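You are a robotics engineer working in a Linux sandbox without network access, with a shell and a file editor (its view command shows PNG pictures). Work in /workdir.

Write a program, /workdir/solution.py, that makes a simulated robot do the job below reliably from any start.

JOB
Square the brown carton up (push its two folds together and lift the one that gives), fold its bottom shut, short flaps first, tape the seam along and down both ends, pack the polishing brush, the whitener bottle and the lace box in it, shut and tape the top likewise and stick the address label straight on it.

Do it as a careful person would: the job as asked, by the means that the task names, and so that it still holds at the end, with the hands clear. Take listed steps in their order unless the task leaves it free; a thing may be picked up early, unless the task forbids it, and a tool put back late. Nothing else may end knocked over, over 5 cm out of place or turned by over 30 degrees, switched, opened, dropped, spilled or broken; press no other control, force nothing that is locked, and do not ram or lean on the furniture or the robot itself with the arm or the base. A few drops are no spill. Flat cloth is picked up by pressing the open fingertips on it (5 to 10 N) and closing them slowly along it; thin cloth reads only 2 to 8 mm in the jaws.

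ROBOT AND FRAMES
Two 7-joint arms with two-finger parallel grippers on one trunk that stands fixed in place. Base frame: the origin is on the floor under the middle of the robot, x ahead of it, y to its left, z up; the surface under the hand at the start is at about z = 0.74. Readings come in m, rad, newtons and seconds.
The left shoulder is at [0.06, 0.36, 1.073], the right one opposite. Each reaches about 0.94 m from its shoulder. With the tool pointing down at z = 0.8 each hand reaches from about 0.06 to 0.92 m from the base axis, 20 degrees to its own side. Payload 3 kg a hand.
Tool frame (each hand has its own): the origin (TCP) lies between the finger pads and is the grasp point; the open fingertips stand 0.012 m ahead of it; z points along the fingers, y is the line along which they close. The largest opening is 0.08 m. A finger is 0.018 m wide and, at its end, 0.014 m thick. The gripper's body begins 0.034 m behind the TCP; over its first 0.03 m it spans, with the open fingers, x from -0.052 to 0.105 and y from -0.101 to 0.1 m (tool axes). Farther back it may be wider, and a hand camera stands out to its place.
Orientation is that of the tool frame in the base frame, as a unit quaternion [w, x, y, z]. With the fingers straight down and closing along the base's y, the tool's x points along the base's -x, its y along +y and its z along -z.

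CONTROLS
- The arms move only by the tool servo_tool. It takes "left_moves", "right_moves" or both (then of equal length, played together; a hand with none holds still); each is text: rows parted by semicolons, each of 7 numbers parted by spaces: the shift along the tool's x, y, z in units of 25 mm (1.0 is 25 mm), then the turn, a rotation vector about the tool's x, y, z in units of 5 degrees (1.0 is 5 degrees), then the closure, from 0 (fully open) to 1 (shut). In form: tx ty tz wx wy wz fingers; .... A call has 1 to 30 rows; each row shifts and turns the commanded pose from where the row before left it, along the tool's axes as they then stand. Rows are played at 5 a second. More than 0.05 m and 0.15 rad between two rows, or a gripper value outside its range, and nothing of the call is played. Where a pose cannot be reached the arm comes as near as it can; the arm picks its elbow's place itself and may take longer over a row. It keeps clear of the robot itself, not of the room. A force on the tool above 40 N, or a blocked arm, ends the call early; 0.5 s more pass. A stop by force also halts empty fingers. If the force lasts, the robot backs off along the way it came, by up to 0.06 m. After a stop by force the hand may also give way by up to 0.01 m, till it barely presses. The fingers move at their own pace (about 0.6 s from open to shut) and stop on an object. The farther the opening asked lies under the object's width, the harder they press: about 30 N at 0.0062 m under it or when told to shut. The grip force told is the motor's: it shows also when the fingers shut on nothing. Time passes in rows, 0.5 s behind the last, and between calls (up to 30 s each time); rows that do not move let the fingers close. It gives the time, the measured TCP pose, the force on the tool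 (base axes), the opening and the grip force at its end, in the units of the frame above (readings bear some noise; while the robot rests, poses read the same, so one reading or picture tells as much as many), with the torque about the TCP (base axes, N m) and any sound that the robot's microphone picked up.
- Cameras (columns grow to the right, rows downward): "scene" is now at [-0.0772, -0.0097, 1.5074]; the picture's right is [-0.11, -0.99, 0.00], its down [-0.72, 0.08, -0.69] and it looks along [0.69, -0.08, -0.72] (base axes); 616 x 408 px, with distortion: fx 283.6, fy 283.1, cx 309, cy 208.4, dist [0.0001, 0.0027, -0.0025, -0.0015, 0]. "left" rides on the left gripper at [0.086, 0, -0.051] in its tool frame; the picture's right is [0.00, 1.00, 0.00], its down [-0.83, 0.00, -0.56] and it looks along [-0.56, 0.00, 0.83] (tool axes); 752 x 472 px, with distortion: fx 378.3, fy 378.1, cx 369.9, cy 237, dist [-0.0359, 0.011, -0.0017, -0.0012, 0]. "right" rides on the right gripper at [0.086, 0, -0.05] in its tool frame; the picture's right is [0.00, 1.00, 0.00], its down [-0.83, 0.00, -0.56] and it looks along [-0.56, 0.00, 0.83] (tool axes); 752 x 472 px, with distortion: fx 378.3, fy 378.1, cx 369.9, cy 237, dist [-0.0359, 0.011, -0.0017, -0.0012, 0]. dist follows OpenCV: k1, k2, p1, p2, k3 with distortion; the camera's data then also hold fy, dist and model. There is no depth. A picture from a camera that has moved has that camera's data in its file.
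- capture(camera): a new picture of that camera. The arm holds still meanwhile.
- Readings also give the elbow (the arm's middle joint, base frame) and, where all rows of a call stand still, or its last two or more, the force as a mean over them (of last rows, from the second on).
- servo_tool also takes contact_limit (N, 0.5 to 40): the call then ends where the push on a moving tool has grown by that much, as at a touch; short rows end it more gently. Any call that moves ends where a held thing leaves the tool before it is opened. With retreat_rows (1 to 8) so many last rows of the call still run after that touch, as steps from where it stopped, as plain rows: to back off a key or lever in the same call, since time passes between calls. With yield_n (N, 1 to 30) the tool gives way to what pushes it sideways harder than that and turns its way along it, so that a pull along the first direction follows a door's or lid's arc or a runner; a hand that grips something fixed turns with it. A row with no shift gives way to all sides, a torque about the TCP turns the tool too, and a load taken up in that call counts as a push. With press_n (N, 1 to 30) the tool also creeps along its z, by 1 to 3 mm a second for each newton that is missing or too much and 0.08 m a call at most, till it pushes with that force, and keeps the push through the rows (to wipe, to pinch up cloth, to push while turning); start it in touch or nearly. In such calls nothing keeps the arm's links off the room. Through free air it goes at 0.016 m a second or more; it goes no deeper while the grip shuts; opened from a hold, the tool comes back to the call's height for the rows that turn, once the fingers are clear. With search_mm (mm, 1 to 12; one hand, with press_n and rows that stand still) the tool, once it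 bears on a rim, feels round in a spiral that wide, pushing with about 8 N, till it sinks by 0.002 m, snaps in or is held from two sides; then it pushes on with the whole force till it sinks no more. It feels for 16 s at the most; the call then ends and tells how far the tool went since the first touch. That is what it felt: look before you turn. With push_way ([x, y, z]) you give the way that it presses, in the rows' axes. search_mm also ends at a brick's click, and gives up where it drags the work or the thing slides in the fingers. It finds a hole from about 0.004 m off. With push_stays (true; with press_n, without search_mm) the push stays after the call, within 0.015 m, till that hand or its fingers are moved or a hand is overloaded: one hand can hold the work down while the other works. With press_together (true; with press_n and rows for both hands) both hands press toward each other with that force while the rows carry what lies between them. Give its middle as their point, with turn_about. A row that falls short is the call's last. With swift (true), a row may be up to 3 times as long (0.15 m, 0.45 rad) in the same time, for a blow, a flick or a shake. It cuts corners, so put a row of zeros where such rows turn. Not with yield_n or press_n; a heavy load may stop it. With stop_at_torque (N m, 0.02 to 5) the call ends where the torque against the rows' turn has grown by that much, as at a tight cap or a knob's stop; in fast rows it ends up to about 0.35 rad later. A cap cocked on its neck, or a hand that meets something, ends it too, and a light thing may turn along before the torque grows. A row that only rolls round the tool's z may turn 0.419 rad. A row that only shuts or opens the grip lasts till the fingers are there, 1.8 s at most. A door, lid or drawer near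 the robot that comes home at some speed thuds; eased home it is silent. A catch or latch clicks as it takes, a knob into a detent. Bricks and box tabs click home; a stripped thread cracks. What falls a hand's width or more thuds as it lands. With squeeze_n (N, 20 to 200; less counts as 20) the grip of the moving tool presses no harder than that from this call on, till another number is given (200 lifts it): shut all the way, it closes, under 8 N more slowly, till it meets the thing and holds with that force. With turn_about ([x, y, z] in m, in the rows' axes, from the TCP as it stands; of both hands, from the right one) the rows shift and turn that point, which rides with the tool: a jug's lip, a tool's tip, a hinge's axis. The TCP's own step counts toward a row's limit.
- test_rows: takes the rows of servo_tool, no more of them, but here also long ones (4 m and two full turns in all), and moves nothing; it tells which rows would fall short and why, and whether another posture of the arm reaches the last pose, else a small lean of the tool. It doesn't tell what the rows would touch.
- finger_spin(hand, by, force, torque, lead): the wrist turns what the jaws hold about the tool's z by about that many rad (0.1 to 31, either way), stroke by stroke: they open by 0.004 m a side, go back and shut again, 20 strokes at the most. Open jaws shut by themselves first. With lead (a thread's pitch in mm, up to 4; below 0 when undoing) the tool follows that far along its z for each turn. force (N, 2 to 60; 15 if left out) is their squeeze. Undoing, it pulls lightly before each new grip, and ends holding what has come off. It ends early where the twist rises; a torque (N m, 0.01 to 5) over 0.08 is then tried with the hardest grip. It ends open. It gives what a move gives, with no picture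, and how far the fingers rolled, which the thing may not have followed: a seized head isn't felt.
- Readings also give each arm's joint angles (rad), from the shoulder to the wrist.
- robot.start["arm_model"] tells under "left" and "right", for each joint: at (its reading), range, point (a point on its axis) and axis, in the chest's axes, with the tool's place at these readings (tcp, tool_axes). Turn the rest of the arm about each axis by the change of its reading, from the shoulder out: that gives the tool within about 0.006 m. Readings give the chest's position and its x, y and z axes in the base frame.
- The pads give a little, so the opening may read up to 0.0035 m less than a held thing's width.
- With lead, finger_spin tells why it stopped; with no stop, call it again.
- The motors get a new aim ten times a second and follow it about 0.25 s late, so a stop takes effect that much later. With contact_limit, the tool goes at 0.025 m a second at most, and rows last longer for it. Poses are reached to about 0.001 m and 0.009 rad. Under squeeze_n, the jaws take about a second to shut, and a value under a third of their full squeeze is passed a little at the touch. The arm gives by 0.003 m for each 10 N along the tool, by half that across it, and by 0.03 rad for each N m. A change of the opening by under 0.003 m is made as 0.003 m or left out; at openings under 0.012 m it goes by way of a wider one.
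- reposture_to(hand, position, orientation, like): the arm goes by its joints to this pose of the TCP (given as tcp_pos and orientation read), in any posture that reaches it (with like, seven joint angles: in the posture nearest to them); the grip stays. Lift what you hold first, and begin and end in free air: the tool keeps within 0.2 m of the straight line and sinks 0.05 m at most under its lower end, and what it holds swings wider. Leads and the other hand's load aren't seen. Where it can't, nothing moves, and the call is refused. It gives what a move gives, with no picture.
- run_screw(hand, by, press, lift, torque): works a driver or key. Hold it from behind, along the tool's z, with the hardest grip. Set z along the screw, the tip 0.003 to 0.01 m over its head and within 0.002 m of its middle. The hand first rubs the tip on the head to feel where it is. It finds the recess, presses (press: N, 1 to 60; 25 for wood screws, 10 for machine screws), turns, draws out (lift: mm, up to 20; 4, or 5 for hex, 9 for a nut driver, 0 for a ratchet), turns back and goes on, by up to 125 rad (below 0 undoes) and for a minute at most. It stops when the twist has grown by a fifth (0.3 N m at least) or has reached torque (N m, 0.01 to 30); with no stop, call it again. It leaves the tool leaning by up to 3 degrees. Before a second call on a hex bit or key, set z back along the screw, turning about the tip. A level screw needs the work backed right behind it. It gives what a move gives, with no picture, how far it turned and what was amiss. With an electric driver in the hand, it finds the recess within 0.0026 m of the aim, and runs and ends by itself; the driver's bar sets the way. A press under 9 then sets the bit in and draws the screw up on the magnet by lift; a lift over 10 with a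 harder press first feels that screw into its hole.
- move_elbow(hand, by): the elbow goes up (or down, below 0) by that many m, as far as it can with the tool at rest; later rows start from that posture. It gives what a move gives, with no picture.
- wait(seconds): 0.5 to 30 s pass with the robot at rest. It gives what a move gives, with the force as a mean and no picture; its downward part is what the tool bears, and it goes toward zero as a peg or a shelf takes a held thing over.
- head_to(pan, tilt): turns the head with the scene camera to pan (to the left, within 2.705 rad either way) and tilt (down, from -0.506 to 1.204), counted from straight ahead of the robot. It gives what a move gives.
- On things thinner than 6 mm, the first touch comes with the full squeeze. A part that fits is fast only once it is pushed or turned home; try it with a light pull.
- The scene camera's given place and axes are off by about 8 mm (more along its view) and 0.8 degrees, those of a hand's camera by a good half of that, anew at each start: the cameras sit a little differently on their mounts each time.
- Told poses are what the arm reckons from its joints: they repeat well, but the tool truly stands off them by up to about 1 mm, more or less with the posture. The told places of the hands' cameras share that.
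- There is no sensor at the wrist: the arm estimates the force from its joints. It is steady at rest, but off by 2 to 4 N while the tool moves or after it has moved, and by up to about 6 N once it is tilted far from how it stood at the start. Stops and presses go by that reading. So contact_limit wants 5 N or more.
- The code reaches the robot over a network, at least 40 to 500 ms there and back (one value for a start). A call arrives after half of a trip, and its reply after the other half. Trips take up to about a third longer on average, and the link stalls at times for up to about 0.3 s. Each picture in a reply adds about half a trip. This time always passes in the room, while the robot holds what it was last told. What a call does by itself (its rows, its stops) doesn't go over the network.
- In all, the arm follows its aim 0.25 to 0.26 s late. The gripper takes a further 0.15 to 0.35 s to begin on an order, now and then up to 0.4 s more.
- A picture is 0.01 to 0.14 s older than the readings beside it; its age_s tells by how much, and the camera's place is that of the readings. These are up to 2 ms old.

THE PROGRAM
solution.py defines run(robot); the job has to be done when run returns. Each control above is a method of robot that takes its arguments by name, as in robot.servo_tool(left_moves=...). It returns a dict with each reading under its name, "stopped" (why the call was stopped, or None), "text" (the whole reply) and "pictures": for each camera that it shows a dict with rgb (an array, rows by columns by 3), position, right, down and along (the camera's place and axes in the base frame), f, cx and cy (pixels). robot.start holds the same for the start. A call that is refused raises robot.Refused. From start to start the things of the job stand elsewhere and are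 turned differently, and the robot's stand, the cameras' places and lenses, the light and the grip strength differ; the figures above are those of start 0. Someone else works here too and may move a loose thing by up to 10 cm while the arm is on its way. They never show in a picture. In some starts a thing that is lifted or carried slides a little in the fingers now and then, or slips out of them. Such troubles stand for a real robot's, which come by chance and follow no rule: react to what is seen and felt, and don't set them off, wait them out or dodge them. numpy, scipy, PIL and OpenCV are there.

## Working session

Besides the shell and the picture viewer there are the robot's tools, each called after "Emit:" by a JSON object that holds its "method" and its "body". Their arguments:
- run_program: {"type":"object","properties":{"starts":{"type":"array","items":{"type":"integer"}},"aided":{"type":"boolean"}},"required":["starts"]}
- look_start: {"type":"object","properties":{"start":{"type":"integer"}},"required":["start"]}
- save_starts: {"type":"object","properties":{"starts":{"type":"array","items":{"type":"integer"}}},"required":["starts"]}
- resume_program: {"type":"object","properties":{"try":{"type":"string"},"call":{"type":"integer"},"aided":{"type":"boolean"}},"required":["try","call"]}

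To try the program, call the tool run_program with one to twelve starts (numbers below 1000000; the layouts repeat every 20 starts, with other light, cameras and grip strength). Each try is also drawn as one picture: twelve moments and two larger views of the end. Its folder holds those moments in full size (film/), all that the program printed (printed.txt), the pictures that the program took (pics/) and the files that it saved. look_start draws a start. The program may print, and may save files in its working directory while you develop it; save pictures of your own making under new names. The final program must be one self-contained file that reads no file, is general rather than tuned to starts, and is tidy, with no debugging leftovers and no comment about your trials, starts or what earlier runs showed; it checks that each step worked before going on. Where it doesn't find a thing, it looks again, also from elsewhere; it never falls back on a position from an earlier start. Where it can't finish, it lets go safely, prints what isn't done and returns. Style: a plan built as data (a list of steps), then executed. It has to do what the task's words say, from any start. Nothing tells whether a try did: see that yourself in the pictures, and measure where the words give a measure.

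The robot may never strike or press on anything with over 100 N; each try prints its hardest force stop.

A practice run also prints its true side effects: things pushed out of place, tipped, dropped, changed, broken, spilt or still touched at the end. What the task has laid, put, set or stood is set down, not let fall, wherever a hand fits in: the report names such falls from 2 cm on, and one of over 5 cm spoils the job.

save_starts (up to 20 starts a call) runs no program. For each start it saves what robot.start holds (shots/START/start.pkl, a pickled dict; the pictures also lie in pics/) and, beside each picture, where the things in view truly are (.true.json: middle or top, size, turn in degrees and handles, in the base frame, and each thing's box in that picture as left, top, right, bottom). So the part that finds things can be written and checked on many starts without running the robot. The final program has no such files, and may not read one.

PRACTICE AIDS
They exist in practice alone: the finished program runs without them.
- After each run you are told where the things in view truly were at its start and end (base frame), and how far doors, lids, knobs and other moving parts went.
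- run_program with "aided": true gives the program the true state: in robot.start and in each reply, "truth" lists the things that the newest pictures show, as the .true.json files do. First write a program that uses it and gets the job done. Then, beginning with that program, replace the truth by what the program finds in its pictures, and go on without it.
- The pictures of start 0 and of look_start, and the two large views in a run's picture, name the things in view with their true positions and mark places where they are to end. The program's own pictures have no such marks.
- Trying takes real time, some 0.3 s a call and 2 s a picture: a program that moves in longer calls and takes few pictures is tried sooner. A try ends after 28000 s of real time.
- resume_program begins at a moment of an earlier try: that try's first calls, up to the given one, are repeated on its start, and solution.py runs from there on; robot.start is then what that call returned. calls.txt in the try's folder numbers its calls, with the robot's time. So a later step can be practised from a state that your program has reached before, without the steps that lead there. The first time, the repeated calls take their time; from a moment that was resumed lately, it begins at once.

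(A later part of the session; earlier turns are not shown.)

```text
truly, at the end (base frame, m): brown carton middle [0.403, -0.144, 0.792], turned 49.0 degrees; address label middle [0.439, -0.17, 0.845], turned 139.0 degrees
truly, parts that move: brown carton left top flap turns from 90 (shut) to 0 (open) degrees: 0 at the start, -1.3 to 157.2 on the way, 95.2 at the end; brown carton front top flap turns from 90 (shut) to 0 (open) degrees: 0 at the start, -0.8 to 90.4 on the way, 90.4 at the end; brown carton left wall turns from 90 (shut) to 0 (open) degrees: 2 at the start, 2 to 133.7 on the way, 87.7 at the end; brown carton back top flap turns from 90 (shut) to 0 (open) degrees: 0 at the start, -2.5 to 90.4 on the way, 90.3 at the end; brown carton back wall turns from 90 (shut) to 0 (open) degrees: 178 at the start, 46.3 to 178 on the way, 92.3 at the end; brown carton left bottom flap turns from 90 (shut) to 0 (open) degrees: 0 at the start, 0 to 152.7 on the way, 89.9 at the end; brown carton front bottom flap turns from 90 (shut) to 0 (open) degrees: 0 at the start, -0.5 to 90.4 on the way, 90.3 at the end; brown carton back bottom flap turns from 90 (shut) to 0 (open) degrees: 0 at the start, -4.8 to 90.3 on the way, 90 at the end
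ALL DONE upright 0.4703 -0.2001 yaw -130.5 sh 90.1 fl [90. 90. 90. 90.] | [0.403, -0.144, 0.792] 49.0/90

start 66: the program ran to its end; ended at 259 s after 115 calls; force stops 0; side effects: none; picture: runs/076_start66/film.png
truly, at the start (base frame, m): brown carton middle [0.619, -0.207, 0.742], turned -111.0 degrees; polishing brush middle [0.603, 0.045, 0.759], turned 20.0 degrees; brown carton inside top [0.577, -0.191, 0.828], turned -111.0 degrees; whitener bottle middle [0.611, 0.179, 0.775], turned 97.0 degrees; lace box middle [0.469, 0.135, 0.755], turned 49.0 degrees; address label middle [0.722, 0.009, 0.815], turned -95.0 degrees; brown carton back bottom flap middle [0.471, -0.333, 0.752], turned to 0.0 degrees (shut 90.0, open 0.0); brown carton right bottom flap middle [0.462, -0.367, 0.745], turned to -0.0 degrees (shut 90.0, open 0.0); brown carton back wall middle [0.559, -0.366, 0.752], turned to 178.0 degrees (shut 90.0, open 0.0); steel rod middle [0.605, 0.302, 0.762], turned 0.0 degrees; brown carton front bottom flap middle [0.531, -0.174, 0.742], turned to 0.0 degrees (shut 90.0, open 0.0); steel rod middle [0.605, 0.336, 0.762], turned 0.0 degrees; brown carton back top flap middle [0.646, -0.399, 0.752], turned to 0.0 degrees (shut 90.0, open 0.0); brown carton left bottom flap middle [0.547, -0.142, 0.749], turned to 0.0 degrees (shut 90.0, open 0.0); steel rod middle [0.605, 0.37, 0.762], turned 0.0 degrees; brown carton left wall middle [0.631, -0.174, 0.749], turned to 2.0 degrees (shut 90.0, open 0.0)
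truly, at the end (base frame, m): brown carton middle [0.598, -0.21, 0.876], turned -104.0 degrees; polishing brush middle [0.603, 0.045, 0.759], turned 20.0 degrees; brown carton inside top [0.682, -0.232, 0.921], turned -104.0 degrees; whitener bottle middle [0.611, 0.179, 0.775], turned 97.0 degrees; lace box middle [0.469, 0.135, 0.755], turned 49.0 degrees; address label middle [0.722, 0.009, 0.815], turned -95.0 degrees; brown carton right bottom flap middle [0.58, -0.411, 0.966], turned to -0.4 degrees (shut 90.0, open 0.0); brown carton back bottom flap middle [0.627, -0.38, 0.97], turned to -0.7 degrees (shut 90.0, open 0.0); brown carton right wall middle [0.58, -0.412, 0.876], turned to 22.5 degrees (shut 90.0, open 0.0); brown carton back wall middle [0.626, -0.38, 0.876], turned to 157.5 degrees (shut 90.0, open 0.0); brown carton front bottom flap middle [0.598, -0.21, 0.97], turned to 0.0 degrees (shut 90.0, open 0.0)
truly, parts that move: brown carton back bottom flap turns from 90 (shut) to 0 (open) degrees: 0 at the start, -6.3 to 0.9 on the way, -0.7 at the end; brown carton right bottom flap turns from 90 (shut) to 0 (open) degrees: -0 at the start, -0.4 to -0 on the way, -0.4 at the end; brown carton back wall turns from 90 (shut) to 0 (open) degrees: 178 at the start, 92.4 to 178 on the way, 157.5 at the end; brown carton front bottom flap turns from 90 (shut) to 0 (open) degrees: 0 at the start, 0 to 0 on the way, 0 at the end; brown carton back top flap turns from 90 (shut) to 0 (open) degrees: 0 at the start, 0 to 0.1 on the way, 0.1 at the end; brown carton left bottom flap turns from 90 (shut) to 0 (open) degrees: 0 at the start, 0 to 0 on the way, 0 at the end; brown carton left wall turns from 90 (shut) to 0 (open) degrees: 2 at the start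, 2 to 87.6 on the way, 22.5 at the end; brown carton left top flap turns from 90 (shut) to 0 (open) degrees: 0 at the start, 0 to 0 on the way, 0 at the end
FAILED 1 true_up t=152 Trouble('there is no room to square the carton') ['true_up:2018']
Trouble while trying to square the carton up: there is no room to square the carton
FAILED 1 true_up t=168 Trouble('there is no room to square the carton') ['true_up:2018']
Trouble while trying to square the carton up: there is no room to square the carton
FAILED 1 true_up t=183 Trouble('there is no room to square the carton') ['true_up:2018']
Trouble while trying to square the carton up: there is no room to square the carton
FAILED 1 true_up t=199 Trouble('there is no room to square the carton') ['true_up:2018']
Trouble while trying to square the carton up: there is no room to square the carton
FAILED 1 true_up t=215 Trouble('there is no room to square the carton') ['true_up:2018']
Trouble while trying to square the carton up: there is no room to square the carton
FAILED 1 true_up t=230 Trouble('there is no room to square the carton') ['true_up:2018']
Trouble while trying to square the carton up: there is no room to square the carton
FAILED 1 true_up t=245 Trouble('there is no room to square the carton') ['true_up:2018']
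Trouble while trying to square the carton up: there is no room to square the carton
GAVE UP at 1 square the carton up

start 68: the program ran to its end; ended at 1715 s after 817 calls; force stops 4, the hardest at 45 N; side effects: wj polisher was dropped, not set down; polishing brush was let fall 7 cm into its place; picture: runs/076_start68/film.png
truly, at the start (base frame, m): brown carton middle [0.516, -0.218, 0.742], turned -120.0 degrees; polishing brush middle [0.345, 0.028, 0.759], turned 106.0 degrees; brown carton inside top [0.478, -0.195, 0.828], turned -120.0 degrees; whitener bottle middle [0.498, 0.22, 0.775], turned 147.0 degrees; lace box middle [0.309, 0.172, 0.755], turned -71.0 degrees; address label middle [0.489, 0.024, 0.815], turned -91.0 degrees; label feeder middle [0.515, 0.024, 0.777], turned -91.0 degrees; brown carton back top flap middle [0.513, -0.412, 0.752], turned to 0.0 degrees (shut 90.0, open 0.0); brown carton back wall middle [0.431, -0.365, 0.752], turned to 178.0 degrees (shut 90.0, open 0.0); brown carton front top flap middle [0.598, -0.265, 0.742], turned to 0.0 degrees (shut 90.0, open 0.0); brown carton left top flap middle [0.612, -0.232, 0.749], turned to 0.0 degrees (shut 90.0, open 0.0); brown carton left wall middle [0.534, -0.187, 0.749], turned to 2.0 degrees (shut 90.0, open 0.0); brown carton back bottom flap middle [0.35, -0.318, 0.752], turned to 0.0 degrees (shut 90.0, open 0.0); brown carton front bottom flap middle [0.435, -0.171, 0.742], turned to 0.0 degrees (shut 90.0, open 0.0); leaflet middle [0.817, -0.237, 0.873], turned -89.0 degrees; brown carton left bottom flap middle [0.456, -0.142, 0.749], turned to 0.0 degrees (shut 90.0, open 0.0)
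truly, at the end (base frame, m): brown carton middle [0.408, -0.172, 0.792], turned 39.0 degrees; polishing brush middle [0.37, -0.069, 0.761], turned 43.0 degrees; brown carton inside top [0.462, -0.239, 0.748], turned 39.0 degrees; whitener bottle middle [0.498, 0.22, 0.775], turned 147.0 degrees; lace box middle [0.459, -0.2, 0.762], turned -50.0 degrees; address label middle [0.489, 0.024, 0.815], turned -91.0 degrees; brown carton left top flap middle [0.368, -0.315, 0.882], turned to -1.1 degrees (shut 90.0, open 0.0); brown carton back top flap middle [0.519, -0.305, 0.886], turned to 0.3 degrees (shut 90.0, open 0.0)
truly, parts that move: brown carton back top flap turns from 90 (shut) to 0 (open) degrees: 0 at the start, -2 to 0.7 on the way, 0.3 at the end; brown carton back wall turns from 90 (shut) to 0 (open) degrees: 178 at the start, 45.5 to 178 on the way, 91.3 at the end; brown carton front top flap turns from 90 (shut) to 0 (open) degrees: 0 at the start, -0.9 to 2.8 on the way, -0.7 at the end; brown carton left top flap turns from 90 (shut) to 0 (open) degrees: 0 at the start, -1.2 to 0.4 on the way, -1.1 at the end; brown carton left wall turns from 90 (shut) to 0 (open) degrees: 2 at the start, 2 to 134.5 on the way, 88.7 at the end; brown carton back bottom flap turns from 90 (shut) to 0 (open) degrees: 0 at the start, -8.6 to 90.4 on the way, 90.3 at the end; brown carton front bottom flap turns from 90 (shut) to 0 (open) degrees: 0 at the start, 0 to 90.6 on the way, 90.4 at the end; brown carton left bottom flap turns from 90 (shut) to 0 (open) degrees: 0 at the start, -0.4 to 155.3 on the way, 93.1 at the end
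row 8 (left hand): the held thing left the tool; the commanded pose is now the measured one') ['pack:2283', 'take:1700', 'shift:455', 'move:452', 'follow:429']
Trouble while trying to pack the lace box: stopped in row 8 (left hand): the held thing left the tool; the commanded pose is now the measured one
The lace box has slipped out of the left hand.
FAILED 6 pack t=1403 Trouble('the polishing brush is not under the hand') ['pack:2283', 'take:1689']
Trouble while trying to pack the polishing brush: the polishing brush is not under the hand
FAILED 6 pack t=1441 Trouble('stopped (right hand): the held thing left the tool; the commanded pose is now the measured one') ['pack:2284', 'begin:1610', 'take_up:1605', 'take_up:606', '<genexpr>:606']
Trouble while trying to pack the polishing brush: stopped (right hand): the held thing left the tool; the commanded pose is now the measured one
The polishing brush has slipped out of the right hand.
FAILED 6 pack t=1520 Trouble('stopped in row 8 (right hand): the held thing left the tool; the commanded pose is now the measured one') ['pack:2283', 'take:1700', 'shift:455', 'move:452', 'follow:429']
Trouble while trying to pack the polishing brush: stopped in row 8 (right hand): the held thing left the tool; the commanded pose is now the measured one
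The polishing brush has slipped out of the right hand.
FAILED 6 pack t=1542 Trouble('the right hand met something above the polishing brush') ['pack:2283', 'take:1694']
Trouble while trying to pack the polishing brush: the right hand met something above the polishing brush
FAILED 6 pack t=1602 Trouble('stopped in row 12 (left hand): the force on the tool passed its limit at 40 N (the readings are from after the stop); the commanded pose is now the measured one') ['pack:2282', 'slide_aside:1741', 'move:452', 'follow:429', 'fail:437']
Trouble while trying to pack the polishing brush: stopped in row 12 (left hand): the force on the tool passed its limit at 40 N (the readings are from after the stop); the commanded pose is now the measured one
FAILED 6 pack t=1694 Trouble('the arms cannot reach there') ['pack:2283', 'take:1679', 'begin:1610', 'take_up:1604']
Trouble while trying to pack the polishing brush: the arms cannot reach there
FAILED 6 pack t=1707 Trouble('moved meanwhile: polishing brush') ['pack:2282', 'slide_aside:1739', 'begin:1612', 'recheck:1572']
Trouble while trying to pack the polishing brush: moved meanwhile: polishing brush
GAVE UP at 6 pack the polishing brush

start 70: the program ran to its end; ended at 1328 s after 598 calls; force stops 0; side effects: none; picture: runs/076_start70/film.png
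truly, at the start (base frame, m): brown carton middle [0.476, -0.184, 0.742], turned -82.0 degrees; polishing brush middle [0.421, -0.002, 0.759], turned 163.0 degrees; brown carton inside top [0.432, -0.191, 0.828], turned -82.0 degrees; whitener bottle middle [0.309, 0.099, 0.775], turned -123.0 degrees; lace box middle [0.399, 0.187, 0.755], turned -77.0 degrees; address label middle [0.506, 0.139, 0.815], turned -100.0 degrees; label feeder middle [0.531, 0.135, 0.777], turned -100.0 degrees; brown carton back top flap middle [0.593, -0.339, 0.752], turned to 0.0 degrees (shut 90.0, open 0.0); leaflet middle [0.796, -0.187, 0.873], turned -82.0 degrees; brown carton back wall middle [0.5, -0.353, 0.752], turned to 178.0 degrees (shut 90.0, open 0.0); steel rod middle [0.455, 0.352, 0.762], turned 0.0 degrees; brown carton front top flap middle [0.569, -0.171, 0.742], turned to 0.0 degrees (shut 90.0, open 0.0); brown carton left top flap middle [0.56, -0.137, 0.749], turned to 0.0 degrees (shut 90.0, open 0.0); steel rod middle [0.455, 0.386, 0.762], turned 0.0 degrees; brown carton back bottom flap middle [0.407, -0.366, 0.752], turned to 0.0 degrees (shut 90.0, open 0.0); brown carton left wall middle [0.471, -0.15, 0.749], turned to 2.0 degrees (shut 90.0, open 0.0)
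truly, at the end (base frame, m): brown carton middle [0.411, -0.132, 0.792], turned 40.0 degrees; polishing brush middle [0.453, -0.221, 0.765], turned -52.0 degrees; whitener bottle middle [0.509, -0.221, 0.781], turned -21.0 degrees; lace box middle [0.467, -0.156, 0.761], turned 130.0 degrees; address label middle [0.442, -0.164, 0.845], turned 130.0 degrees
truly, parts that move: brown carton back top flap turns from 90 (shut) to 0 (open) degrees: 0 at the start, -7 to 90.4 on the way, 90.3 at the end; brown carton back wall turns from 90 (shut) to 0 (open) degrees: 178 at the start, 45.2 to 178 on the way, 91.1 at the end; brown carton front top flap turns from 90 (shut) to 0 (open) degrees: 0 at the start, -0.8 to 90.5 on the way, 90.5 at the end; brown carton left top flap turns from 90 (shut) to 0 (open) degrees: 0 at the start, -1.4 to 154.4 on the way, 95.5 at the end; brown carton back bottom flap turns from 90 (shut) to 0 (open) degrees: 0 at the start, -5.4 to 90.5 on the way, 90 at the end; brown carton left wall turns from 90 (shut) to 0 (open) degrees: 2 at the start, 2 to 134.8 on the way, 88.9 at the end; brown carton left bottom flap turns from 90 (shut) to 0 (open) degrees: 0 at the start, -0.1 to 154.4 on the way, 90 at the end; brown carton front bottom flap turns from 90 (shut) to 0 (open) degrees: 0 at the start, 0 to 90.5 on the way, 90 at the end
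FAILED 6 pack t=819 Trouble('the polishing brush has been moved') ['pack:2283', 'take:1685']
Trouble while trying to pack the polishing brush: the polishing brush has been moved
ALL DONE upright 0.4669 -0.1981 yaw -140.0 sh 90.1 fl [90. 90. 90. 90.] | [0.411, -0.132, 0.792] 40.0/90

start 71: the program ran to its end; ended at 209 s after 81 calls; force stops 0; side effects: none; picture: runs/076_start71/film.png
truly, at the start (base frame, m): brown carton middle [0.608, -0.239, 0.742], turned -100.0 degrees; polishing brush middle [0.485, 0.003, 0.759], turned 57.0 degrees; brown carton inside top [0.565, -0.232, 0.828], turned -100.0 degrees; whitener bottle middle [0.443, 0.192, 0.775], turned -44.0 degrees; lace box middle [0.624, 0.127, 0.755], turned -100.0 degrees; address label middle [0.743, 0.031, 0.815], turned -77.0 degrees; steel rod middle [0.605, 0.302, 0.762], turned 0.0 degrees; label feeder middle [0.768, 0.037, 0.777], turned -77.0 degrees; steel rod middle [0.605, 0.336, 0.762], turned 0.0 degrees; brown carton left wall middle [0.614, -0.204, 0.749], turned to 2.0 degrees (shut 90.0, open 0.0); brown carton back wall middle [0.58, -0.406, 0.752], turned to 178.0 degrees (shut 90.0, open 0.0); brown carton front bottom flap middle [0.516, -0.223, 0.742], turned to 0.0 degrees (shut 90.0, open 0.0); brown carton left bottom flap middle [0.526, -0.189, 0.749], turned to 0.0 degrees (shut 90.0, open 0.0); brown carton back bottom flap middle [0.488, -0.391, 0.752], turned to 0.0 degrees (shut 90.0, open 0.0); steel rod middle [0.605, 0.37, 0.762], turned 0.0 degrees; brown carton front top flap middle [0.701, -0.254, 0.742], turned to 0.0 degrees (shut 90.0, open 0.0)
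truly, at the end (base frame, m): brown carton middle [0.633, -0.231, 0.876], turned -99.0 degrees; polishing brush middle [0.485, 0.003, 0.759], turned 57.0 degrees; whitener bottle middle [0.443, 0.192, 0.775], turned -44.0 degrees; lace box middle [0.624, 0.127, 0.755], turned -100.0 degrees; address label middle [0.743, 0.031, 0.815], turned -77.0 degrees; brown carton right bottom flap middle [0.634, -0.433, 0.966], turned to -0.0 degrees (shut 90.0, open 0.0); brown carton back bottom flap middle [0.676, -0.398, 0.97], turned to -0.9 degrees (shut 90.0, open 0.0); brown carton right wall middle [0.634, -0.434, 0.876], turned to 21.8 degrees (shut 90.0, open 0.0); brown carton front bottom flap middle [0.633, -0.231, 0.97], turned to -0.0 degrees (shut 90.0, open 0.0)
truly, parts that move: brown carton left wall turns from 90 (shut) to 0 (open) degrees: 2 at the start, 2 to 87.9 on the way, 21.6 at the end; brown carton back wall turns from 90 (shut) to 0 (open) degrees: 178 at the start, 92.1 to 178 on the way, 158.4 at the end; brown carton front bottom flap turns from 90 (shut) to 0 (open) degrees: 0 at the start, 0 to 0 on the way, -0 at the end; brown carton left bottom flap turns from 90 (shut) to 0 (open) degrees: 0 at the start, 0 to 0 on the way, 0 at the end; brown carton back bottom flap turns from 90 (shut) to 0 (open) degrees: 0 at the start, -8.2 to 0 on the way, -0.9 at the end; brown carton front top flap turns from 90 (shut) to 0 (open) degrees: 0 at the start, 0 to 3.2 on the way, 1.5 at the end; brown carton left top flap turns from 90 (shut) to 0 (open) degrees: 0 at the start, 0 to 0 on the way, 0 at the end; brown carton back top flap turns from 90 (shut) to 0 (open) degrees: 0 at the start, 0 to 0 on the way, 0 at the end
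FAILED 1 true_up t=109 Trouble('there is no room to square the carton') ['true_up:2018']
Trouble while trying to square the carton up: there is no room to square the carton
FAILED 1 true_up t=126 Trouble('there is no room to square the carton') ['true_up:2018']
Trouble while trying to square the carton up: there is no room to square the carton
FAILED 1 true_up t=140 Trouble('there is no room to square the carton') ['true_up:2018']
Trouble while trying to square the carton up: there is no room to square the carton
FAILED 1 true_up t=153 Trouble('there is no room to square the carton') ['true_up:2018']
Trouble while trying to square the carton up: there is no room to square the carton
FAILED 1 true_up t=167 Trouble('there is no room to square the carton') ['true_up:2018']
Trouble while trying to square the carton up: there is no room to square the carton
FAILED 1 true_up t=181 Trouble('there is no room to square the carton') ['true_up:2018']
Trouble while trying to square the carton up: there is no room to square the carton
FAILED 1 true_up t=195 Trouble('there is no room to square the carton') ['true_up:2018']
Trouble while trying to square the carton up: there is no room to square the carton
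GAVE UP at 1 square the carton up

start 73: the program ran to its end; ended at 529 s after 223 calls; force stops 0; side effects: none; picture: runs/076_start73/film.png
truly, at the start (base frame, m): polishing brush middle [0.486, 0.232, 0.759], turned 45.0 degrees; brown carton inside top [0.368, -0.199, 0.828], turned -85.0 degrees; whitener bottle middle [0.352, 0.007, 0.775], turned 135.0 degrees; lace box middle [0.354, 0.216, 0.755], turned -16.0 degrees; address label middle [0.58, 0.039, 0.815], turned -119.0 degrees; label feeder middle [0.603, 0.027, 0.777], turned -119.0 degrees; brown carton back top flap middle [0.521, -0.356, 0.752], turned to 0.0 degrees (shut 90.0, open 0.0); brown carton back wall middle [0.428, -0.365, 0.752], turned to 178.0 degrees (shut 90.0, open 0.0); steel rod middle [0.455, 0.352, 0.762], turned 0.0 degrees; red tape gun middle [0.501, -0.618, 0.769], turned 18.0 degrees; leaflet middle [0.812, -0.261, 0.873], turned -87.0 degrees; steel rod middle [0.455, 0.386, 0.762], turned 0.0 degrees; brown carton front top flap middle [0.506, -0.187, 0.742], turned to 0.0 degrees (shut 90.0, open 0.0); brown carton back bottom flap middle [0.334, -0.373, 0.752], turned to 0.0 degrees (shut 90.0, open 0.0); steel rod middle [0.455, 0.42, 0.762], turned 0.0 degrees; brown carton left top flap middle [0.499, -0.152, 0.749], turned to 0.0 degrees (shut 90.0, open 0.0)
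truly, at the end (base frame, m): brown carton middle [0.313, -0.184, 0.742], turned -91.0 degrees; polishing brush middle [0.486, 0.232, 0.759], turned 45.0 degrees; brown carton inside top [0.269, -0.183, 0.829], turned -91.0 degrees; whitener bottle middle [0.317, 0.119, 0.775], turned 136.0 degrees; lace box middle [0.354, 0.216, 0.755], turned -16.0 degrees; address label middle [0.58, 0.039, 0.815], turned -119.0 degrees
truly, parts that move: brown carton back top flap turns from 90 (shut) to 0 (open) degrees: 0 at the start, -0.8 to 0 on the way, -0.8 at the end; brown carton back wall turns from 90 (shut) to 0 (open) degrees: 178 at the start, 92.3 to 178 on the way, 172.5 at the end; brown carton front top flap turns from 90 (shut) to 0 (open) degrees: 0 at the start, 0 to 3.6 on the way, 0.8 at the end; brown carton back bottom flap turns from 90 (shut) to 0 (open) degrees: 0 at the start, -6.8 to 0.2 on the way, -0.8 at the end; brown carton left top flap turns from 90 (shut) to 0 (open) degrees: 0 at the start, -1.1 to 0 on the way, -0.9 at the end; brown carton left wall turns from 90 (shut) to 0 (open) degrees: 2 at the start, 2 to 87.7 on the way, 7.5 at the end; brown carton left bottom flap turns from 90 (shut) to 0 (open) degrees: 0 at the start, -0.9 to 0 on the way, -0 at the end; brown carton front bottom flap turns from 90 (shut) to 0 (open) degrees: 0 at the start, -0.4 to 0.7 on the way, -0.2 at the end
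FAILED 1 stand_up t=248 Trouble('the carton did not stand up') ['stand_up:1963']
Trouble while trying to square the carton up: the carton did not stand up
FAILED 1 stand_up t=258 Trouble('the arms cannot reach there') ['stand_up:1954', 'begin:1610', 'take_up:1604']
Trouble while trying to square the carton up: the arms cannot reach there
FAILED 1 stand_up t=435 Trouble('the carton did not stand up') ['stand_up:1963']
Trouble while trying to square the carton up: the carton did not stand up
FAILED 1 slide_clear t=503 Trouble('there is no room to open the carton') ['slide_clear:1930']
Trouble while trying to square the carton up: there is no room to open the carton
FAILED 1 slide_clear t=515 Trouble('there is no room to open the carton') ['slide_clear:1930']
Trouble while trying to square the carton up: there is no room to open the carton
FAILED 1 slide_clear t=519 Trouble('there is no room to open the carton') ['slide_clear:1930']
Trouble while trying to square the carton up: there is no room to open the carton
FAILED 1 slide_clear t=524 Trouble('there is no room to open the carton') ['slide_clear:1930']
Trouble while trying to square the carton up: there is no room to open the carton
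GAVE UP at 1 square the carton up

start 74: the program ran to its end; ended at 261 s after 121 calls; force stops 0; side effects: none; picture: runs/076_start74/film.png
truly, at the start (base frame, m): brown carton middle [0.569, -0.235, 0.742], turned -104.0 degrees; polishing brush middle [0.509, -0.022, 0.759], turned -1.0 degrees; brown carton inside top [0.525, -0.224, 0.828], turned -104.0 degrees; whitener bottle middle [0.599, 0.169, 0.775], turned -152.0 degrees; lace box middle [0.527, 0.079, 0.755], turned 170.0 degrees; address label middle [0.658, 0.05, 0.815], turned -114.0 degrees; steel rod middle [0.605, 0.302, 0.762], turned 0.0 degrees; label feeder middle [0.682, 0.04, 0.777], turned -114.0 degrees; steel rod middle [0.605, 0.336, 0.762], turned 0.0 degrees; steel rod middle [0.605, 0.37, 0.762], turned 0.0 degrees; brown carton left bottom flap middle [0.49, -0.179, 0.749], turned to 0.0 degrees (shut 90.0, open 0.0); steel rod middle [0.605, 0.404, 0.762], turned 0.0 degrees; brown carton front bottom flap middle [0.478, -0.213, 0.742], turned to 0.0 degrees (shut 90.0, open 0.0); brown carton left wall middle [0.577, -0.2, 0.749], turned to 2.0 degrees (shut 90.0, open 0.0); brown carton back bottom flap middle [0.438, -0.378, 0.752], turned to 0.0 degrees (shut 90.0, open 0.0); rod rest middle [0.605, 0.42, 0.751], turned -90.0 degrees
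truly, at the end (base frame, m): brown carton middle [0.356, -0.214, 0.045], turned -100.0 degrees; polishing brush middle [0.509, -0.022, 0.759], turned -1.0 degrees; whitener bottle middle [0.599, 0.169, 0.775], turned -152.0 degrees; lace box middle [0.527, 0.079, 0.755], turned 170.0 degrees; address label middle [0.658, 0.05, 0.815], turned -114.0 degrees
truly, parts that move: brown carton left bottom flap turns from 90 (shut) to 0 (open) degrees: 0 at the start, -0.2 to 0 on the way, -0.2 at the end; brown carton front bottom flap turns from 90 (shut) to 0 (open) degrees: 0 at the start, 0 to 1.1 on the way, 0.3 at the end; brown carton left wall turns from 90 (shut) to 0 (open) degrees: 2 at the start, 2 to 88.1 on the way, 7.1 at the end; brown carton back bottom flap turns from 90 (shut) to 0 (open) degrees: 0 at the start, -7.1 to 0 on the way, -0.9 at the end; brown carton left top flap turns from 90 (shut) to 0 (open) degrees: 0 at the start, -0.7 to 0.1 on the way, -0.7 at the end; brown carton back top flap turns from 90 (shut) to 0 (open) degrees: 0 at the start, -0.8 to 0 on the way, -0.7 at the end; brown carton back wall turns from 90 (shut) to 0 (open) degrees: 178 at the start, 91.9 to 178 on the way, 172.8 at the end; brown carton right top flap turns from 90 (shut) to 0 (open) degrees: -0 at the start, -0.1 to 0.2 on the way, -0.1 at the end
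FAILED 1 stand_up t=157 Trouble('the left hand missed the flap') ['stand_up:1958', 'check_pinch:1969']
Trouble while trying to square the carton up: the left hand missed the flap
FAILED 1 stand_up t=215 Trouble('the carton is not to be made out') ['stand_up:1962', 'locate:1559']
Trouble while trying to square the carton up: the carton is not to be made out
Trouble while trying to square the carton up: the carton is not to be made out
Trouble while trying to square the carton up: the carton is not to be made out
Trouble while trying to square the carton up: the carton is not to be made out
Trouble while trying to square the carton up: the carton is not to be made out
Trouble while trying to square the carton up: the carton is not to be made out
Trouble while trying to square the carton up: the carton is not to be made out
GAVE UP at 1 square the carton up

start 75: the program ran to its end; ended at 920 s after 451 calls; force stops 0; side effects: none; picture: runs/076_start75/film.png
truly, at the start (base frame, m): brown carton middle [0.444, -0.168, 0.742], turned -100.0 degrees; polishing brush middle [0.394, 0.13, 0.759], turned -47.0 degrees; brown carton inside top [0.4, -0.161, 0.828], turned -100.0 degrees; whitener bottle middle [0.494, 0.02, 0.775], turned -37.0 degrees; lace box middle [0.563, 0.262, 0.755], turned -49.0 degrees; address label middle [0.623, 0.101, 0.815], turned -61.0 degrees; brown carton back top flap middle [0.508, -0.351, 0.752], turned to 0.0 degrees (shut 90.0, open 0.0); red tape gun middle [0.581, -0.489, 0.769], turned 0.0 degrees; brown carton back wall middle [0.416, -0.336, 0.752], turned to 178.0 degrees (shut 90.0, open 0.0); brown carton front top flap middle [0.537, -0.184, 0.742], turned to 0.0 degrees (shut 90.0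, open 0.0); brown carton left top flap middle [0.539, -0.149, 0.749], turned to 0.0 degrees (shut 90.0, open 0.0); label feeder middle [0.646, 0.114, 0.777], turned -61.0 degrees; brown carton left wall middle [0.45, -0.134, 0.749], turned to 2.0 degrees (shut 90.0, open 0.0); brown carton back bottom flap middle [0.323, -0.32, 0.752], turned to 0.0 degrees (shut 90.0, open 0.0); steel rod middle [0.505, 0.402, 0.762], turned 0.0 degrees; leaflet middle [0.862, -0.225, 0.873], turned -88.0 degrees
truly, at the end (base frame, m): brown carton middle [0.422, -0.108, 0.876], turned -129.0 degrees; polishing brush middle [0.394, 0.13, 0.759], turned -47.0 degrees; brown carton inside top [0.489, -0.162, 0.921], turned -129.0 degrees; whitener bottle middle [0.51, 0.071, 0.775], turned -60.0 degrees; lace box middle [0.563, 0.262, 0.755], turned -49.0 degrees; address label middle [0.623, 0.101, 0.815], turned -61.0 degrees; brown carton back bottom flap middle [0.522, -0.192, 0.927], turned to 90.6 degrees (shut 90.0, open 0.0); brown carton right bottom flap middle [0.439, -0.225, 0.918], turned to 97.1 degrees (shut 90.0, open 0.0); brown carton back wall middle [0.555, -0.219, 0.876], turned to 90.9 degrees (shut 90.0, open 0.0); brown carton right wall middle [0.412, -0.258, 0.876], turned to 89.1 degrees (shut 90.0, open 0.0); brown carton front bottom flap middle [0.455, -0.135, 0.927], turned to 90.6 degrees (shut 90.0, open 0.0); brown carton left bottom flap middle [0.538, -0.102, 0.919], turned to 96.0 degrees (shut 90.0, open 0.0); brown carton back top flap middle [0.555, -0.218, 0.783], turned to 1.1 degrees (shut 90.0, open 0.0); brown carton right top flap middle [0.412, -0.258, 0.787], turned to 0.2 degrees (shut 90.0, open 0.0); brown carton left wall middle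 [0.565, -0.069, 0.876], turned to 89.1 degrees (shut 90.0, open 0.0); red tape gun middle [0.566, -0.529, 0.786], turned 19.0 degrees
truly, parts that move: brown carton back top flap turns from 90 (shut) to 0 (open) degrees: 0 at the start, -5.1 to 1.6 on the way, 1.1 at the end; brown carton back wall turns from 90 (shut) to 0 (open) degrees: 178 at the start, 45.8 to 178 on the way, 90.9 at the end; brown carton front top flap turns from 90 (shut) to 0 (open) degrees: 0 at the start, -0.4 to 2.7 on the way, 0.2 at the end; brown carton left top flap turns from 90 (shut) to 0 (open) degrees: 0 at the start, -1.3 to 0 on the way, -1.2 at the end; brown carton left wall turns from 90 (shut) to 0 (open) degrees: 2 at the start, 2 to 134.2 on the way, 89.1 at the end; brown carton back bottom flap turns from 90 (shut) to 0 (open) degrees: 0 at the start, -6.7 to 90.7 on the way, 90.6 at the end; brown carton left bottom flap turns from 90 (shut) to 0 (open) degrees: 0 at the start, -0.1 to 154.9 on the way, 96 at the end; brown carton front bottom flap turns from 90 (shut) to 0 (open) degrees: 0 at the start, 0 to 90.6 on the way, 90.6 at the end
FAILED 3 tape_seam t=652 Trouble('the tape does not hold the seam') ['tape_seam:2182']
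Trouble while trying to tape the bottom: the tape does not hold the seam
FAILED 3 tape_seam t=691 Trouble('stopped in row 8 (right hand): the held thing left the tool; the commanded pose is now the measured one') ['tape_seam:2162', 'take:1700', 'shift:455', 'move:452', 'follow:429']
Trouble while trying to tape the bottom: stopped in row 8 (right hand): the held thing left the tool; the commanded pose is now the measured one
The tape gun has slipped out of the right hand.
FAILED 3 need t=737 Trouble('the tape gun is not to be found') ['need:1826']
Trouble while trying to tape the bottom: the tape gun is not to be found
FAILED 3 need t=773 Trouble('the tape gun is not to be found') ['need:1826']
Trouble while trying to tape the bottom: the tape gun is not to be found
FAILED 3 need t=812 Trouble('the tape gun is not to be found') ['need:1826']
Trouble while trying to tape the bottom: the tape gun is not to be found
FAILED 3 need t=844 Trouble('the tape gun is not to be found') ['need:1826']
Trouble while trying to tape the bottom: the tape gun is not to be found
FAILED 3 need t=883 Trouble('the tape gun is not to be found') ['need:1826']
Trouble while trying to tape the bottom: the tape gun is not to be found
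GAVE UP at 3 tape the bottom

start 77: the program ran to its end; ended at 1109 s after 553 calls; force stops 1, the hardest at 40 N; side effects: none; picture: runs/076_start77/film.png
truly, at the start (base frame, m): brown carton middle [0.48, -0.065, 0.742], turned -90.0 degrees; polishing brush middle [0.46, 0.144, 0.759], turned -170.0 degrees; brown carton inside top [0.435, -0.065, 0.828], turned -90.0 degrees; whitener bottle middle [0.47, 0.298, 0.775], turned 8.0 degrees; lace box middle [0.365, 0.272, 0.755], turned 135.0 degrees; address label middle [0.59, 0.18, 0.815], turned -90.0 degrees; label feeder middle [0.616, 0.18, 0.777], turned -90.0 degrees; brown carton front top flap middle [0.574, -0.065, 0.742], turned to 0.0 degrees (shut 90.0, open 0.0); brown carton left top flap middle [0.57, -0.03, 0.749], turned to 0.0 degrees (shut 90.0, open 0.0); brown carton back top flap middle [0.574, -0.235, 0.752], turned to 0.0 degrees (shut 90.0, open 0.0); brown carton left wall middle [0.48, -0.03, 0.749], turned to 2.0 degrees (shut 90.0, open 0.0); brown carton back wall middle [0.48, -0.235, 0.752], turned to 178.0 degrees (shut 90.0, open 0.0); leaflet middle [0.849, -0.15, 0.873], turned -90.0 degrees; brown carton front bottom flap middle [0.386, -0.065, 0.742], turned to 0.0 degrees (shut 90.0, open 0.0); brown carton left bottom flap middle [0.39, -0.03, 0.749], turned to 0.0 degrees (shut 90.0, open 0.0); brown carton back bottom flap middle [0.386, -0.235, 0.752], turned to 0.0 degrees (shut 90.0, open 0.0)
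truly, at the end (base frame, m): brown carton middle [0.418, -0.107, 0.792], turned 50.0 degrees; address label middle [0.455, -0.132, 0.845], turned 141.0 degrees
truly, parts that move: brown carton front top flap turns from 90 (shut) to 0 (open) degrees: 0 at the start, -1.2 to 90.4 on the way, 90.4 at the end; brown carton left top flap turns from 90 (shut) to 0 (open) degrees: 0 at the start, -1.3 to 154.5 on the way, 93.6 at the end; brown carton back top flap turns from 90 (shut) to 0 (open) degrees: 0 at the start, -1.5 to 90.4 on the way, 90.3 at the end; brown carton left wall turns from 90 (shut) to 0 (open) degrees: 2 at the start, 2 to 134.2 on the way, 88.1 at the end; brown carton back wall turns from 90 (shut) to 0 (open) degrees: 178 at the start, 45.8 to 178 on the way, 91.9 at the end; brown carton front bottom flap turns from 90 (shut) to 0 (open) degrees: 0 at the start, 0 to 90.5 on the way, 90 at the end; brown carton left bottom flap turns from 90 (shut) to 0 (open) degrees: 0 at the start, -0.1 to 161.5 on the way, 90 at the end; brown carton back bottom flap turns from 90 (shut) to 0 (open) degrees: 0 at the start, -6 to 90.4 on the way, 90 at the end
FAILED 5 pack t=516 Trouble('the left hand missed the lace box') ['pack:2283', 'take:1697']
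Trouble while trying to pack the lace box: the left hand missed the lace box
FAILED 5 pack t=586 Trouble('stopped in row 2 (left hand): the force on the tool passed its limit at 40 N (the readings are from after the stop); the commanded pose is now the measured one') ['pack:2282', 'slide_aside:1740', 'feel_down:489', 'shift:455', 'move:452']
Trouble while trying to pack the lace box: stopped in row 2 (left hand): the force on the tool passed its limit at 40 N (the readings are from after the stop); the commanded pose is now the measured one
ALL DONE upright 0.4860 -0.1617 yaw -129.4 sh 90.1 fl [90. 90. 90. 90.] | [0.418, -0.107, 0.792] 50.0/90
```

```bash
cd /workdir && cp -r parts my/parts_076
for s in 63 66 71 73 74; do echo == $s; grep -E "^#=" runs/076_start$s/log.txt | awk '!seen[$3 $10 $11 $12]++' | cut -c1-170 | head -9; done; cat dev/z.py | head -30; cat dev/ctx.py
```

```text
== 63
#= 0 survey t=40 real 70 cpu 9 lying 0.4377 -0.3865 yaw -90.8 sh 2.0 fl [-0.  0.  0. -0.] | [0.44, -0.304, 0.742] -91.0/0  
#= 1 slide_clear t=114 real 140 cpu 25 lying 0.3842 -0.3507 yaw -45.1 sh 2.0 fl [ 0. -0. -0. -0.] | [0.325, -0.293, 0.742] -45.0/0  
#= 1 open_carton t=160 real 51 cpu 3 lying 0.3780 -0.3478 yaw -45.0 sh 27.3 fl [ 0. -0. -0. -0.] | [0.328, -0.293, 0.742] -45.0/0  
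#= 1 stand_up t=160 real 1 cpu 0 lying 0.3780 -0.3478 yaw -45.0 sh 27.3 fl [ 0. -0. -0. -0.] | [0.328, -0.293, 0.742] -45.0/0  
#= 1 slide_clear t=166 real 0 cpu 0 lying 0.3777 -0.3476 yaw -45.0 sh 27.5 fl [ 0.  0. -0. -0.] | [0.328, -0.293, 0.742] -45.0/0  
#= 1 open_carton t=166 real 0 cpu 0 lying 0.3777 -0.3476 yaw -45.0 sh 27.5 fl [ 0.  0. -0. -0.] | [0.328, -0.293, 0.742] -45.0/0  
#= 1 stand_up t=166 real 1 cpu 0 lying 0.3777 -0.3476 yaw -45.0 sh 27.5 fl [ 0.  0. -0. -0.] | [0.328, -0.293, 0.742] -45.0/0  
#= 1 slide_clear t=172 real 0 cpu 0 lying 0.3775 -0.3474 yaw -45.0 sh 27.8 fl [ 0. -0. -0. -0.] | [0.328, -0.293, 0.742] -45.0/0  
#= 1 open_carton t=172 real 0 cpu 0 lying 0.3775 -0.3474 yaw -45.0 sh 27.8 fl [ 0. -0. -0. -0.] | [0.328, -0.293, 0.742] -45.0/0  
== 66
#= 0 survey t=41 real 65 cpu 10 lying 0.5880 -0.2855 yaw -109.9 sh 2.0 fl [-0.  0.  0. -0.] | [0.619, -0.207, 0.742] -111.0/0  
#= 1 slide_clear t=82 real 70 cpu 9 lying 0.5561 -0.2959 yaw -104.5 sh 2.0 fl [-0.  0.  0. -0.] | [0.578, -0.217, 0.742] -105.0/0  
#= 1 open_carton t=122 real 41 cpu 2 lying 0.5545 -0.2922 yaw -104.5 sh 25.1 fl [-0.  0.  0. -0.] | [0.576, -0.218, 0.742] -105.0/0  
#= 1 stand_up t=152 real 32 cpu 3 bottom up 0.6138 -0.2946 yaw -105.0 sh 23.9 fl [ 0. -0. -3. -0.] | [0.598, -0.21, 0.876] -104.0/90  
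#= 1 true_up t=152 real 46 cpu 11 bottom up 0.6138 -0.2946 yaw -105.0 sh 23.9 fl [ 0. -0. -3. -0.] | [0.598, -0.21, 0.876] -104.0/90  
#= 1 slide_clear t=168 real 0 cpu 0 bottom up 0.6148 -0.2952 yaw -104.9 sh 22.3 fl [ 4.  2. -4. -0.] | [0.598, -0.21, 0.876] -104.0/90  
#= 1 open_carton t=168 real 0 cpu 0 bottom up 0.6148 -0.2952 yaw -104.9 sh 22.3 fl [ 4.  2. -4. -0.] | [0.598, -0.21, 0.876] -104.0/90  
#= 1 stand_up t=168 real 0 cpu 0 bottom up 0.6148 -0.2952 yaw -104.9 sh 22.3 fl [ 4.  2. -4. -0.] | [0.598, -0.21, 0.876] -104.0/90  
#= 1 true_up t=168 real 27 cpu 10 bottom up 0.6148 -0.2952 yaw -104.9 sh 22.3 fl [ 4.  2. -4. -0.] | [0.598, -0.21, 0.876] -104.0/90  
== 71
#= 0 survey t=38 real 58 cpu 9 lying 0.5932 -0.3194 yaw -98.6 sh 2.0 fl [-0.  0.  0. -0.] | [0.608, -0.239, 0.742] -100.0/0  
#= 1 slide_clear t=38 real 2 cpu 0 lying 0.5932 -0.3194 yaw -98.6 sh 2.0 fl [-0.  0.  0. -0.] | [0.608, -0.239, 0.742] -100.0/0  
#= 1 open_carton t=84 real 48 cpu 2 lying 0.5908 -0.3155 yaw -98.7 sh 25.8 fl [-0.  0.  0. -0.] | [0.606, -0.241, 0.742] -99.0/0  
#= 1 stand_up t=109 real 47 cpu 6 bottom up 0.6565 -0.3135 yaw -99.2 sh 21.4 fl [ 2.  2. -2.  1.] | [0.633, -0.231, 0.876] -99.0/90  
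#= 1 true_up t=109 real 21 cpu 9 bottom up 0.6565 -0.3135 yaw -99.2 sh 21.4 fl [ 2.  2. -2.  1.] | [0.633, -0.231, 0.876] -99.0/90  
#= 1 slide_clear t=126 real 0 cpu 0 bottom up 0.6561 -0.3132 yaw -99.3 sh 21.4 fl [ 2.  3. -3.  1.] | [0.633, -0.231, 0.876] -99.0/90  
#= 1 open_carton t=126 real 0 cpu 0 bottom up 0.6561 -0.3132 yaw -99.3 sh 21.4 fl [ 2.  3. -3.  1.] | [0.633, -0.231, 0.876] -99.0/90  
#= 1 stand_up t=126 real 0 cpu 0 bottom up 0.6561 -0.3132 yaw -99.3 sh 21.4 fl [ 2.  3. -3.  1.] | [0.633, -0.231, 0.876] -99.0/90  
#= 1 true_up t=126 real 34 cpu 10 bottom up 0.6561 -0.3132 yaw -99.3 sh 21.4 fl [ 2.  3. -3.  1.] | [0.633, -0.231, 0.876] -99.0/90  
== 73
#= 0 survey t=37 real 73 cpu 10 lying 0.4182 -0.2783 yaw -83.7 sh 2.0 fl [-0.  0. -0. -0.] | [0.412, -0.195, 0.742] -85.0/0  
#= 1 slide_clear t=162 real 277 cpu 57 lying 0.4236 -0.2940 yaw -94.2 sh 2.0 fl [-0.  0.  0.  0.] | [0.432, -0.211, 0.742] -96.0/0  
#= 1 open_carton t=206 real 44 cpu 2 lying 0.4190 -0.2929 yaw -94.7 sh 25.7 fl [-0.  0.  0.  0.] | [0.428, -0.214, 0.742] -94.0/0  
#= 1 stand_up t=248 real 51 cpu 10 lying 0.3218 -0.2841 yaw -94.5 sh 21.3 fl [-0.  0.  0.  0.] | [0.335, -0.205, 0.742] -99.0/0  
#= 1 slide_clear t=258 real 0 cpu 0 lying 0.3205 -0.2845 yaw -96.7 sh 15.7 fl [0. 0. 0. 0.] | [0.335, -0.205, 0.742] -99.0/0  
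#= 1 open_carton t=258 real 0 cpu 0 lying 0.3205 -0.2845 yaw -96.7 sh 15.7 fl [0. 0. 0. 0.] | [0.335, -0.205, 0.742] -99.0/0  
#= 1 stand_up t=258 real 6 cpu 3 lying 0.3205 -0.2845 yaw -96.7 sh 15.7 fl [0. 0. 0. 0.] | [0.335, -0.205, 0.742] -99.0/0  
#= 1 slide_clear t=353 real 103 cpu 41 lying 0.4221 -0.3070 yaw -98.7 sh 4.7 fl [0. 0. 0. 0.] | [0.439, -0.223, 0.742] -99.0/0  
#= 1 open_carton t=399 real 44 cpu 2 lying 0.4217 -0.3056 yaw -99.2 sh 25.8 fl [0. 0. 0. 0.] | [0.437, -0.228, 0.742] -99.0/0  
== 74
#= 0 survey t=41 real 68 cpu 10 lying 0.5458 -0.3176 yaw -103.6 sh 2.0 fl [-0.  0.  0. -0.] | [0.569, -0.235, 0.742] -104.0/0  
#= 1 slide_clear t=95 real 123 cpu 24 lying 0.5021 -0.3028 yaw -94.6 sh 2.0 fl [-0.  0.  0. -0.] | [0.517, -0.218, 0.742] -95.0/0  
#= 1 open_carton t=137 real 48 cpu 2 lying 0.5004 -0.2955 yaw -94.6 sh 29.0 fl [-0.  0.  0. -0.] | [0.518, -0.223, 0.742] -95.0/0  
#= 1 stand_up t=157 real 20 cpu 2 bottom up 0.4505 -0.2914 yaw -94.6 sh 30.0 fl [0 0 0 0] | [0.563, -0.253, 0.742] -88.0/0 LW=21 
#= 1 slide_clear t=175 real 0 cpu 0 lying 0.5623 -0.3318 yaw -88.2 sh 21.6 fl [-0. -0.  0. -0.] | [0.563, -0.253, 0.742] -88.0/0  
#= 1 open_carton t=175 real 0 cpu 0 lying 0.5623 -0.3318 yaw -88.2 sh 21.6 fl [-0. -0.  0. -0.] | [0.563, -0.253, 0.742] -88.0/0  
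#= 1 stand_up t=215 real 63 cpu 9 bottom up 0.5108 -0.2833 yaw -88.2 sh 30.0 fl [0 0 0 0] | [0.356, -0.214, 0.045] -100.0/180  
import sys,glob,os
from PIL import Image
# z.py RUN:START:TIME[h][:l,t,r,b] ... the picture nearest to a robot time (h: hand cameras only, s: scene only)
if os.path.exists('/workdir/my/m.png'): os.remove('/workdir/my/m.png')
ims=[]
for a in sys.argv[1:]:
    r,s,n,*box=a.split(':'); d=f'/workdir/runs/{r}_start{s}'; caps=[float(l.split()[0]) for l in open(d+'/log.txt') if l[0].isdigit() and ' capture ' in l[:18]]; T=dict(zip(sorted(int(os.path.basename(f).split('_')[0]) for f in glob.glob(d+'/pics/*.png'))[::-1],caps[::-1]))
    fs=[f for f in glob.glob(d+'/pics/*.png') if n[-1] not in 'hs' or ('scene' in f)==(n[-1]=='s')]; t=lambda f:T.get(int(os.path.basename(f).split('_')[0]),0)
    f=min(fs,key=lambda f:abs(t(f)-float(n.rstrip('hs'))))
    im=Image.open(f).convert('RGB'); print(f.split('/')[-1],t(f),end='; ')
    if 'scene' not in f: im=im.rotate(180)
    if box: im=im.crop(tuple(map(int,box[0].split(','))))
    s=min(560/im.width,370/im.height); ims.append(im.resize((int(im.width*s),int(im.height*s)),Image.LANCZOS))
W=Image.new('RGB',(560*min(2,len(ims)),370*((len(ims)+1)//2)))
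for k,im in enumerate(ims): W.paste(im,(560*(k%2),370*(k//2)))
W.save('/workdir/my/m.png')
#!/usr/bin/env python3
# ctx.py RUN_startS [nth FAILED] [lines before] [after] [width]
import sys,re,glob
a=sys.argv; d=glob.glob('/workdir/runs/%s'%a[1].replace(':','_start'))[0]; L=open(d+'/log.txt').read().split('\n')
n,before,after,w=[int(x) for x in a[2:]]+[0,6,0,210][len(a)-2:]
i=[k for k,l in enumerate(L) if l.startswith('FAILED')][n] if n<50 else next(k for k,l in enumerate(L) if re.match(r'\d+\.\d ',l) and float(l.split()[0])>=n)
for l in L[i-before:i+1+after]:
    l=re.sub(r"'(left|right)_moves': ",lambda m:m[1][0].upper(),l); l=re.sub(r'(\d\.\d{3})\d+',r'\1',l); l=l.replace('servo_tool ','').replace("reposture_to {'hand': ","rp ").replace(', ',' ').replace(' []','').replace("{'camera': ",'').replace('array','')
    print(re.sub(r'(?<![\d.])0\.','.',l)[:w])
```

```bash
cd /workdir && cat my/f46.txt | tail -n +2 | grep -E "\b0\.[1-9] 0\.[1-9]|1\.[0-9] 0\.[1-9]|[0-9] 1\.[0-9] " | cut -c1-150
```

```text
bot 0 x0.10 oh0.023 0.6 0.0 0.0 |0.5 0.5 0.0 |     0      |     0      |     0      |     .      |     .      |     0      |     .      
bot 0 x0.13 oh-0.007      0      |0.5 0.4 0.0 |0.3 0.2 0.0 |     0      |     0      |     .      |     .      |     .      |     .      
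bot 15 x0.10 oh0.041      0      |0.1 0.0 0.0 |0.7 0.2 0.0 |0.5 0.5 0.0 |0.3 0.3 0.0 |     .      |     .      |     .      |     .      
bot 135 x0.10 oh0.047      0      |     0      |     0      |     0      |     0      |     .      |     .      |0.5 0.5 1.2 |     .      
upr 0 x0.10 oh0.023 0.7 0.0 0.0 |1.0 0.5 0.0 |0.4 0.1 0.0 |     0      |     0      |     .      |     .      |     0      |     .      
upr 0 x0.13 oh-0.007      0      |0.8 0.5 0.0 |0.6 0.4 0.0 |     0      |     0      |     .      |     .      |     .      |     .      
upr 0 x0.16 oh-0.036      0      |     0      |0.4 0.4 0.0 |0.2 0.3 0.0 |     0      |     .      |     .      |     .      |     .      
upr 15 x0.10 oh0.041      0      |0.6 0.0 0.0 |1.0 0.6 0.0 |1.0 0.6 0.0 |0.8 0.5 0.0 |     .      |     .      |     .      |     .      
upr 15 x0.13 oh0.011      0      |     0      |     0      |0.3 0.3 0.0 |0.4 0.4 0.0 |     .      |     .      |     .      |     .      
upr 60 x0.13 oh0.007      0      |     0      |0.7 0.2 0.0 |     0      |0.3 0.0 0.0 |     .      |     .      |     .      |     .      
upr 75 x0.07 oh0.047      0      |0.2 0.0 0.0 |0.5 0.0 0.0 |0.2 0.0 0.0 |0.6 0.0 1.2 |     .      |     .      |     .      |     .      
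upr 135 x0.10 oh0.047      0      |     0      |     0      |     0      |     0      |     .      |     .      |0.5 0.4 1.2 |     .      
upr 150 x0.19 oh-0.041      0      |     0      |     0      |0.2 0.4 0.1 |     0      |     .      |     .      |     .      |     .      
```

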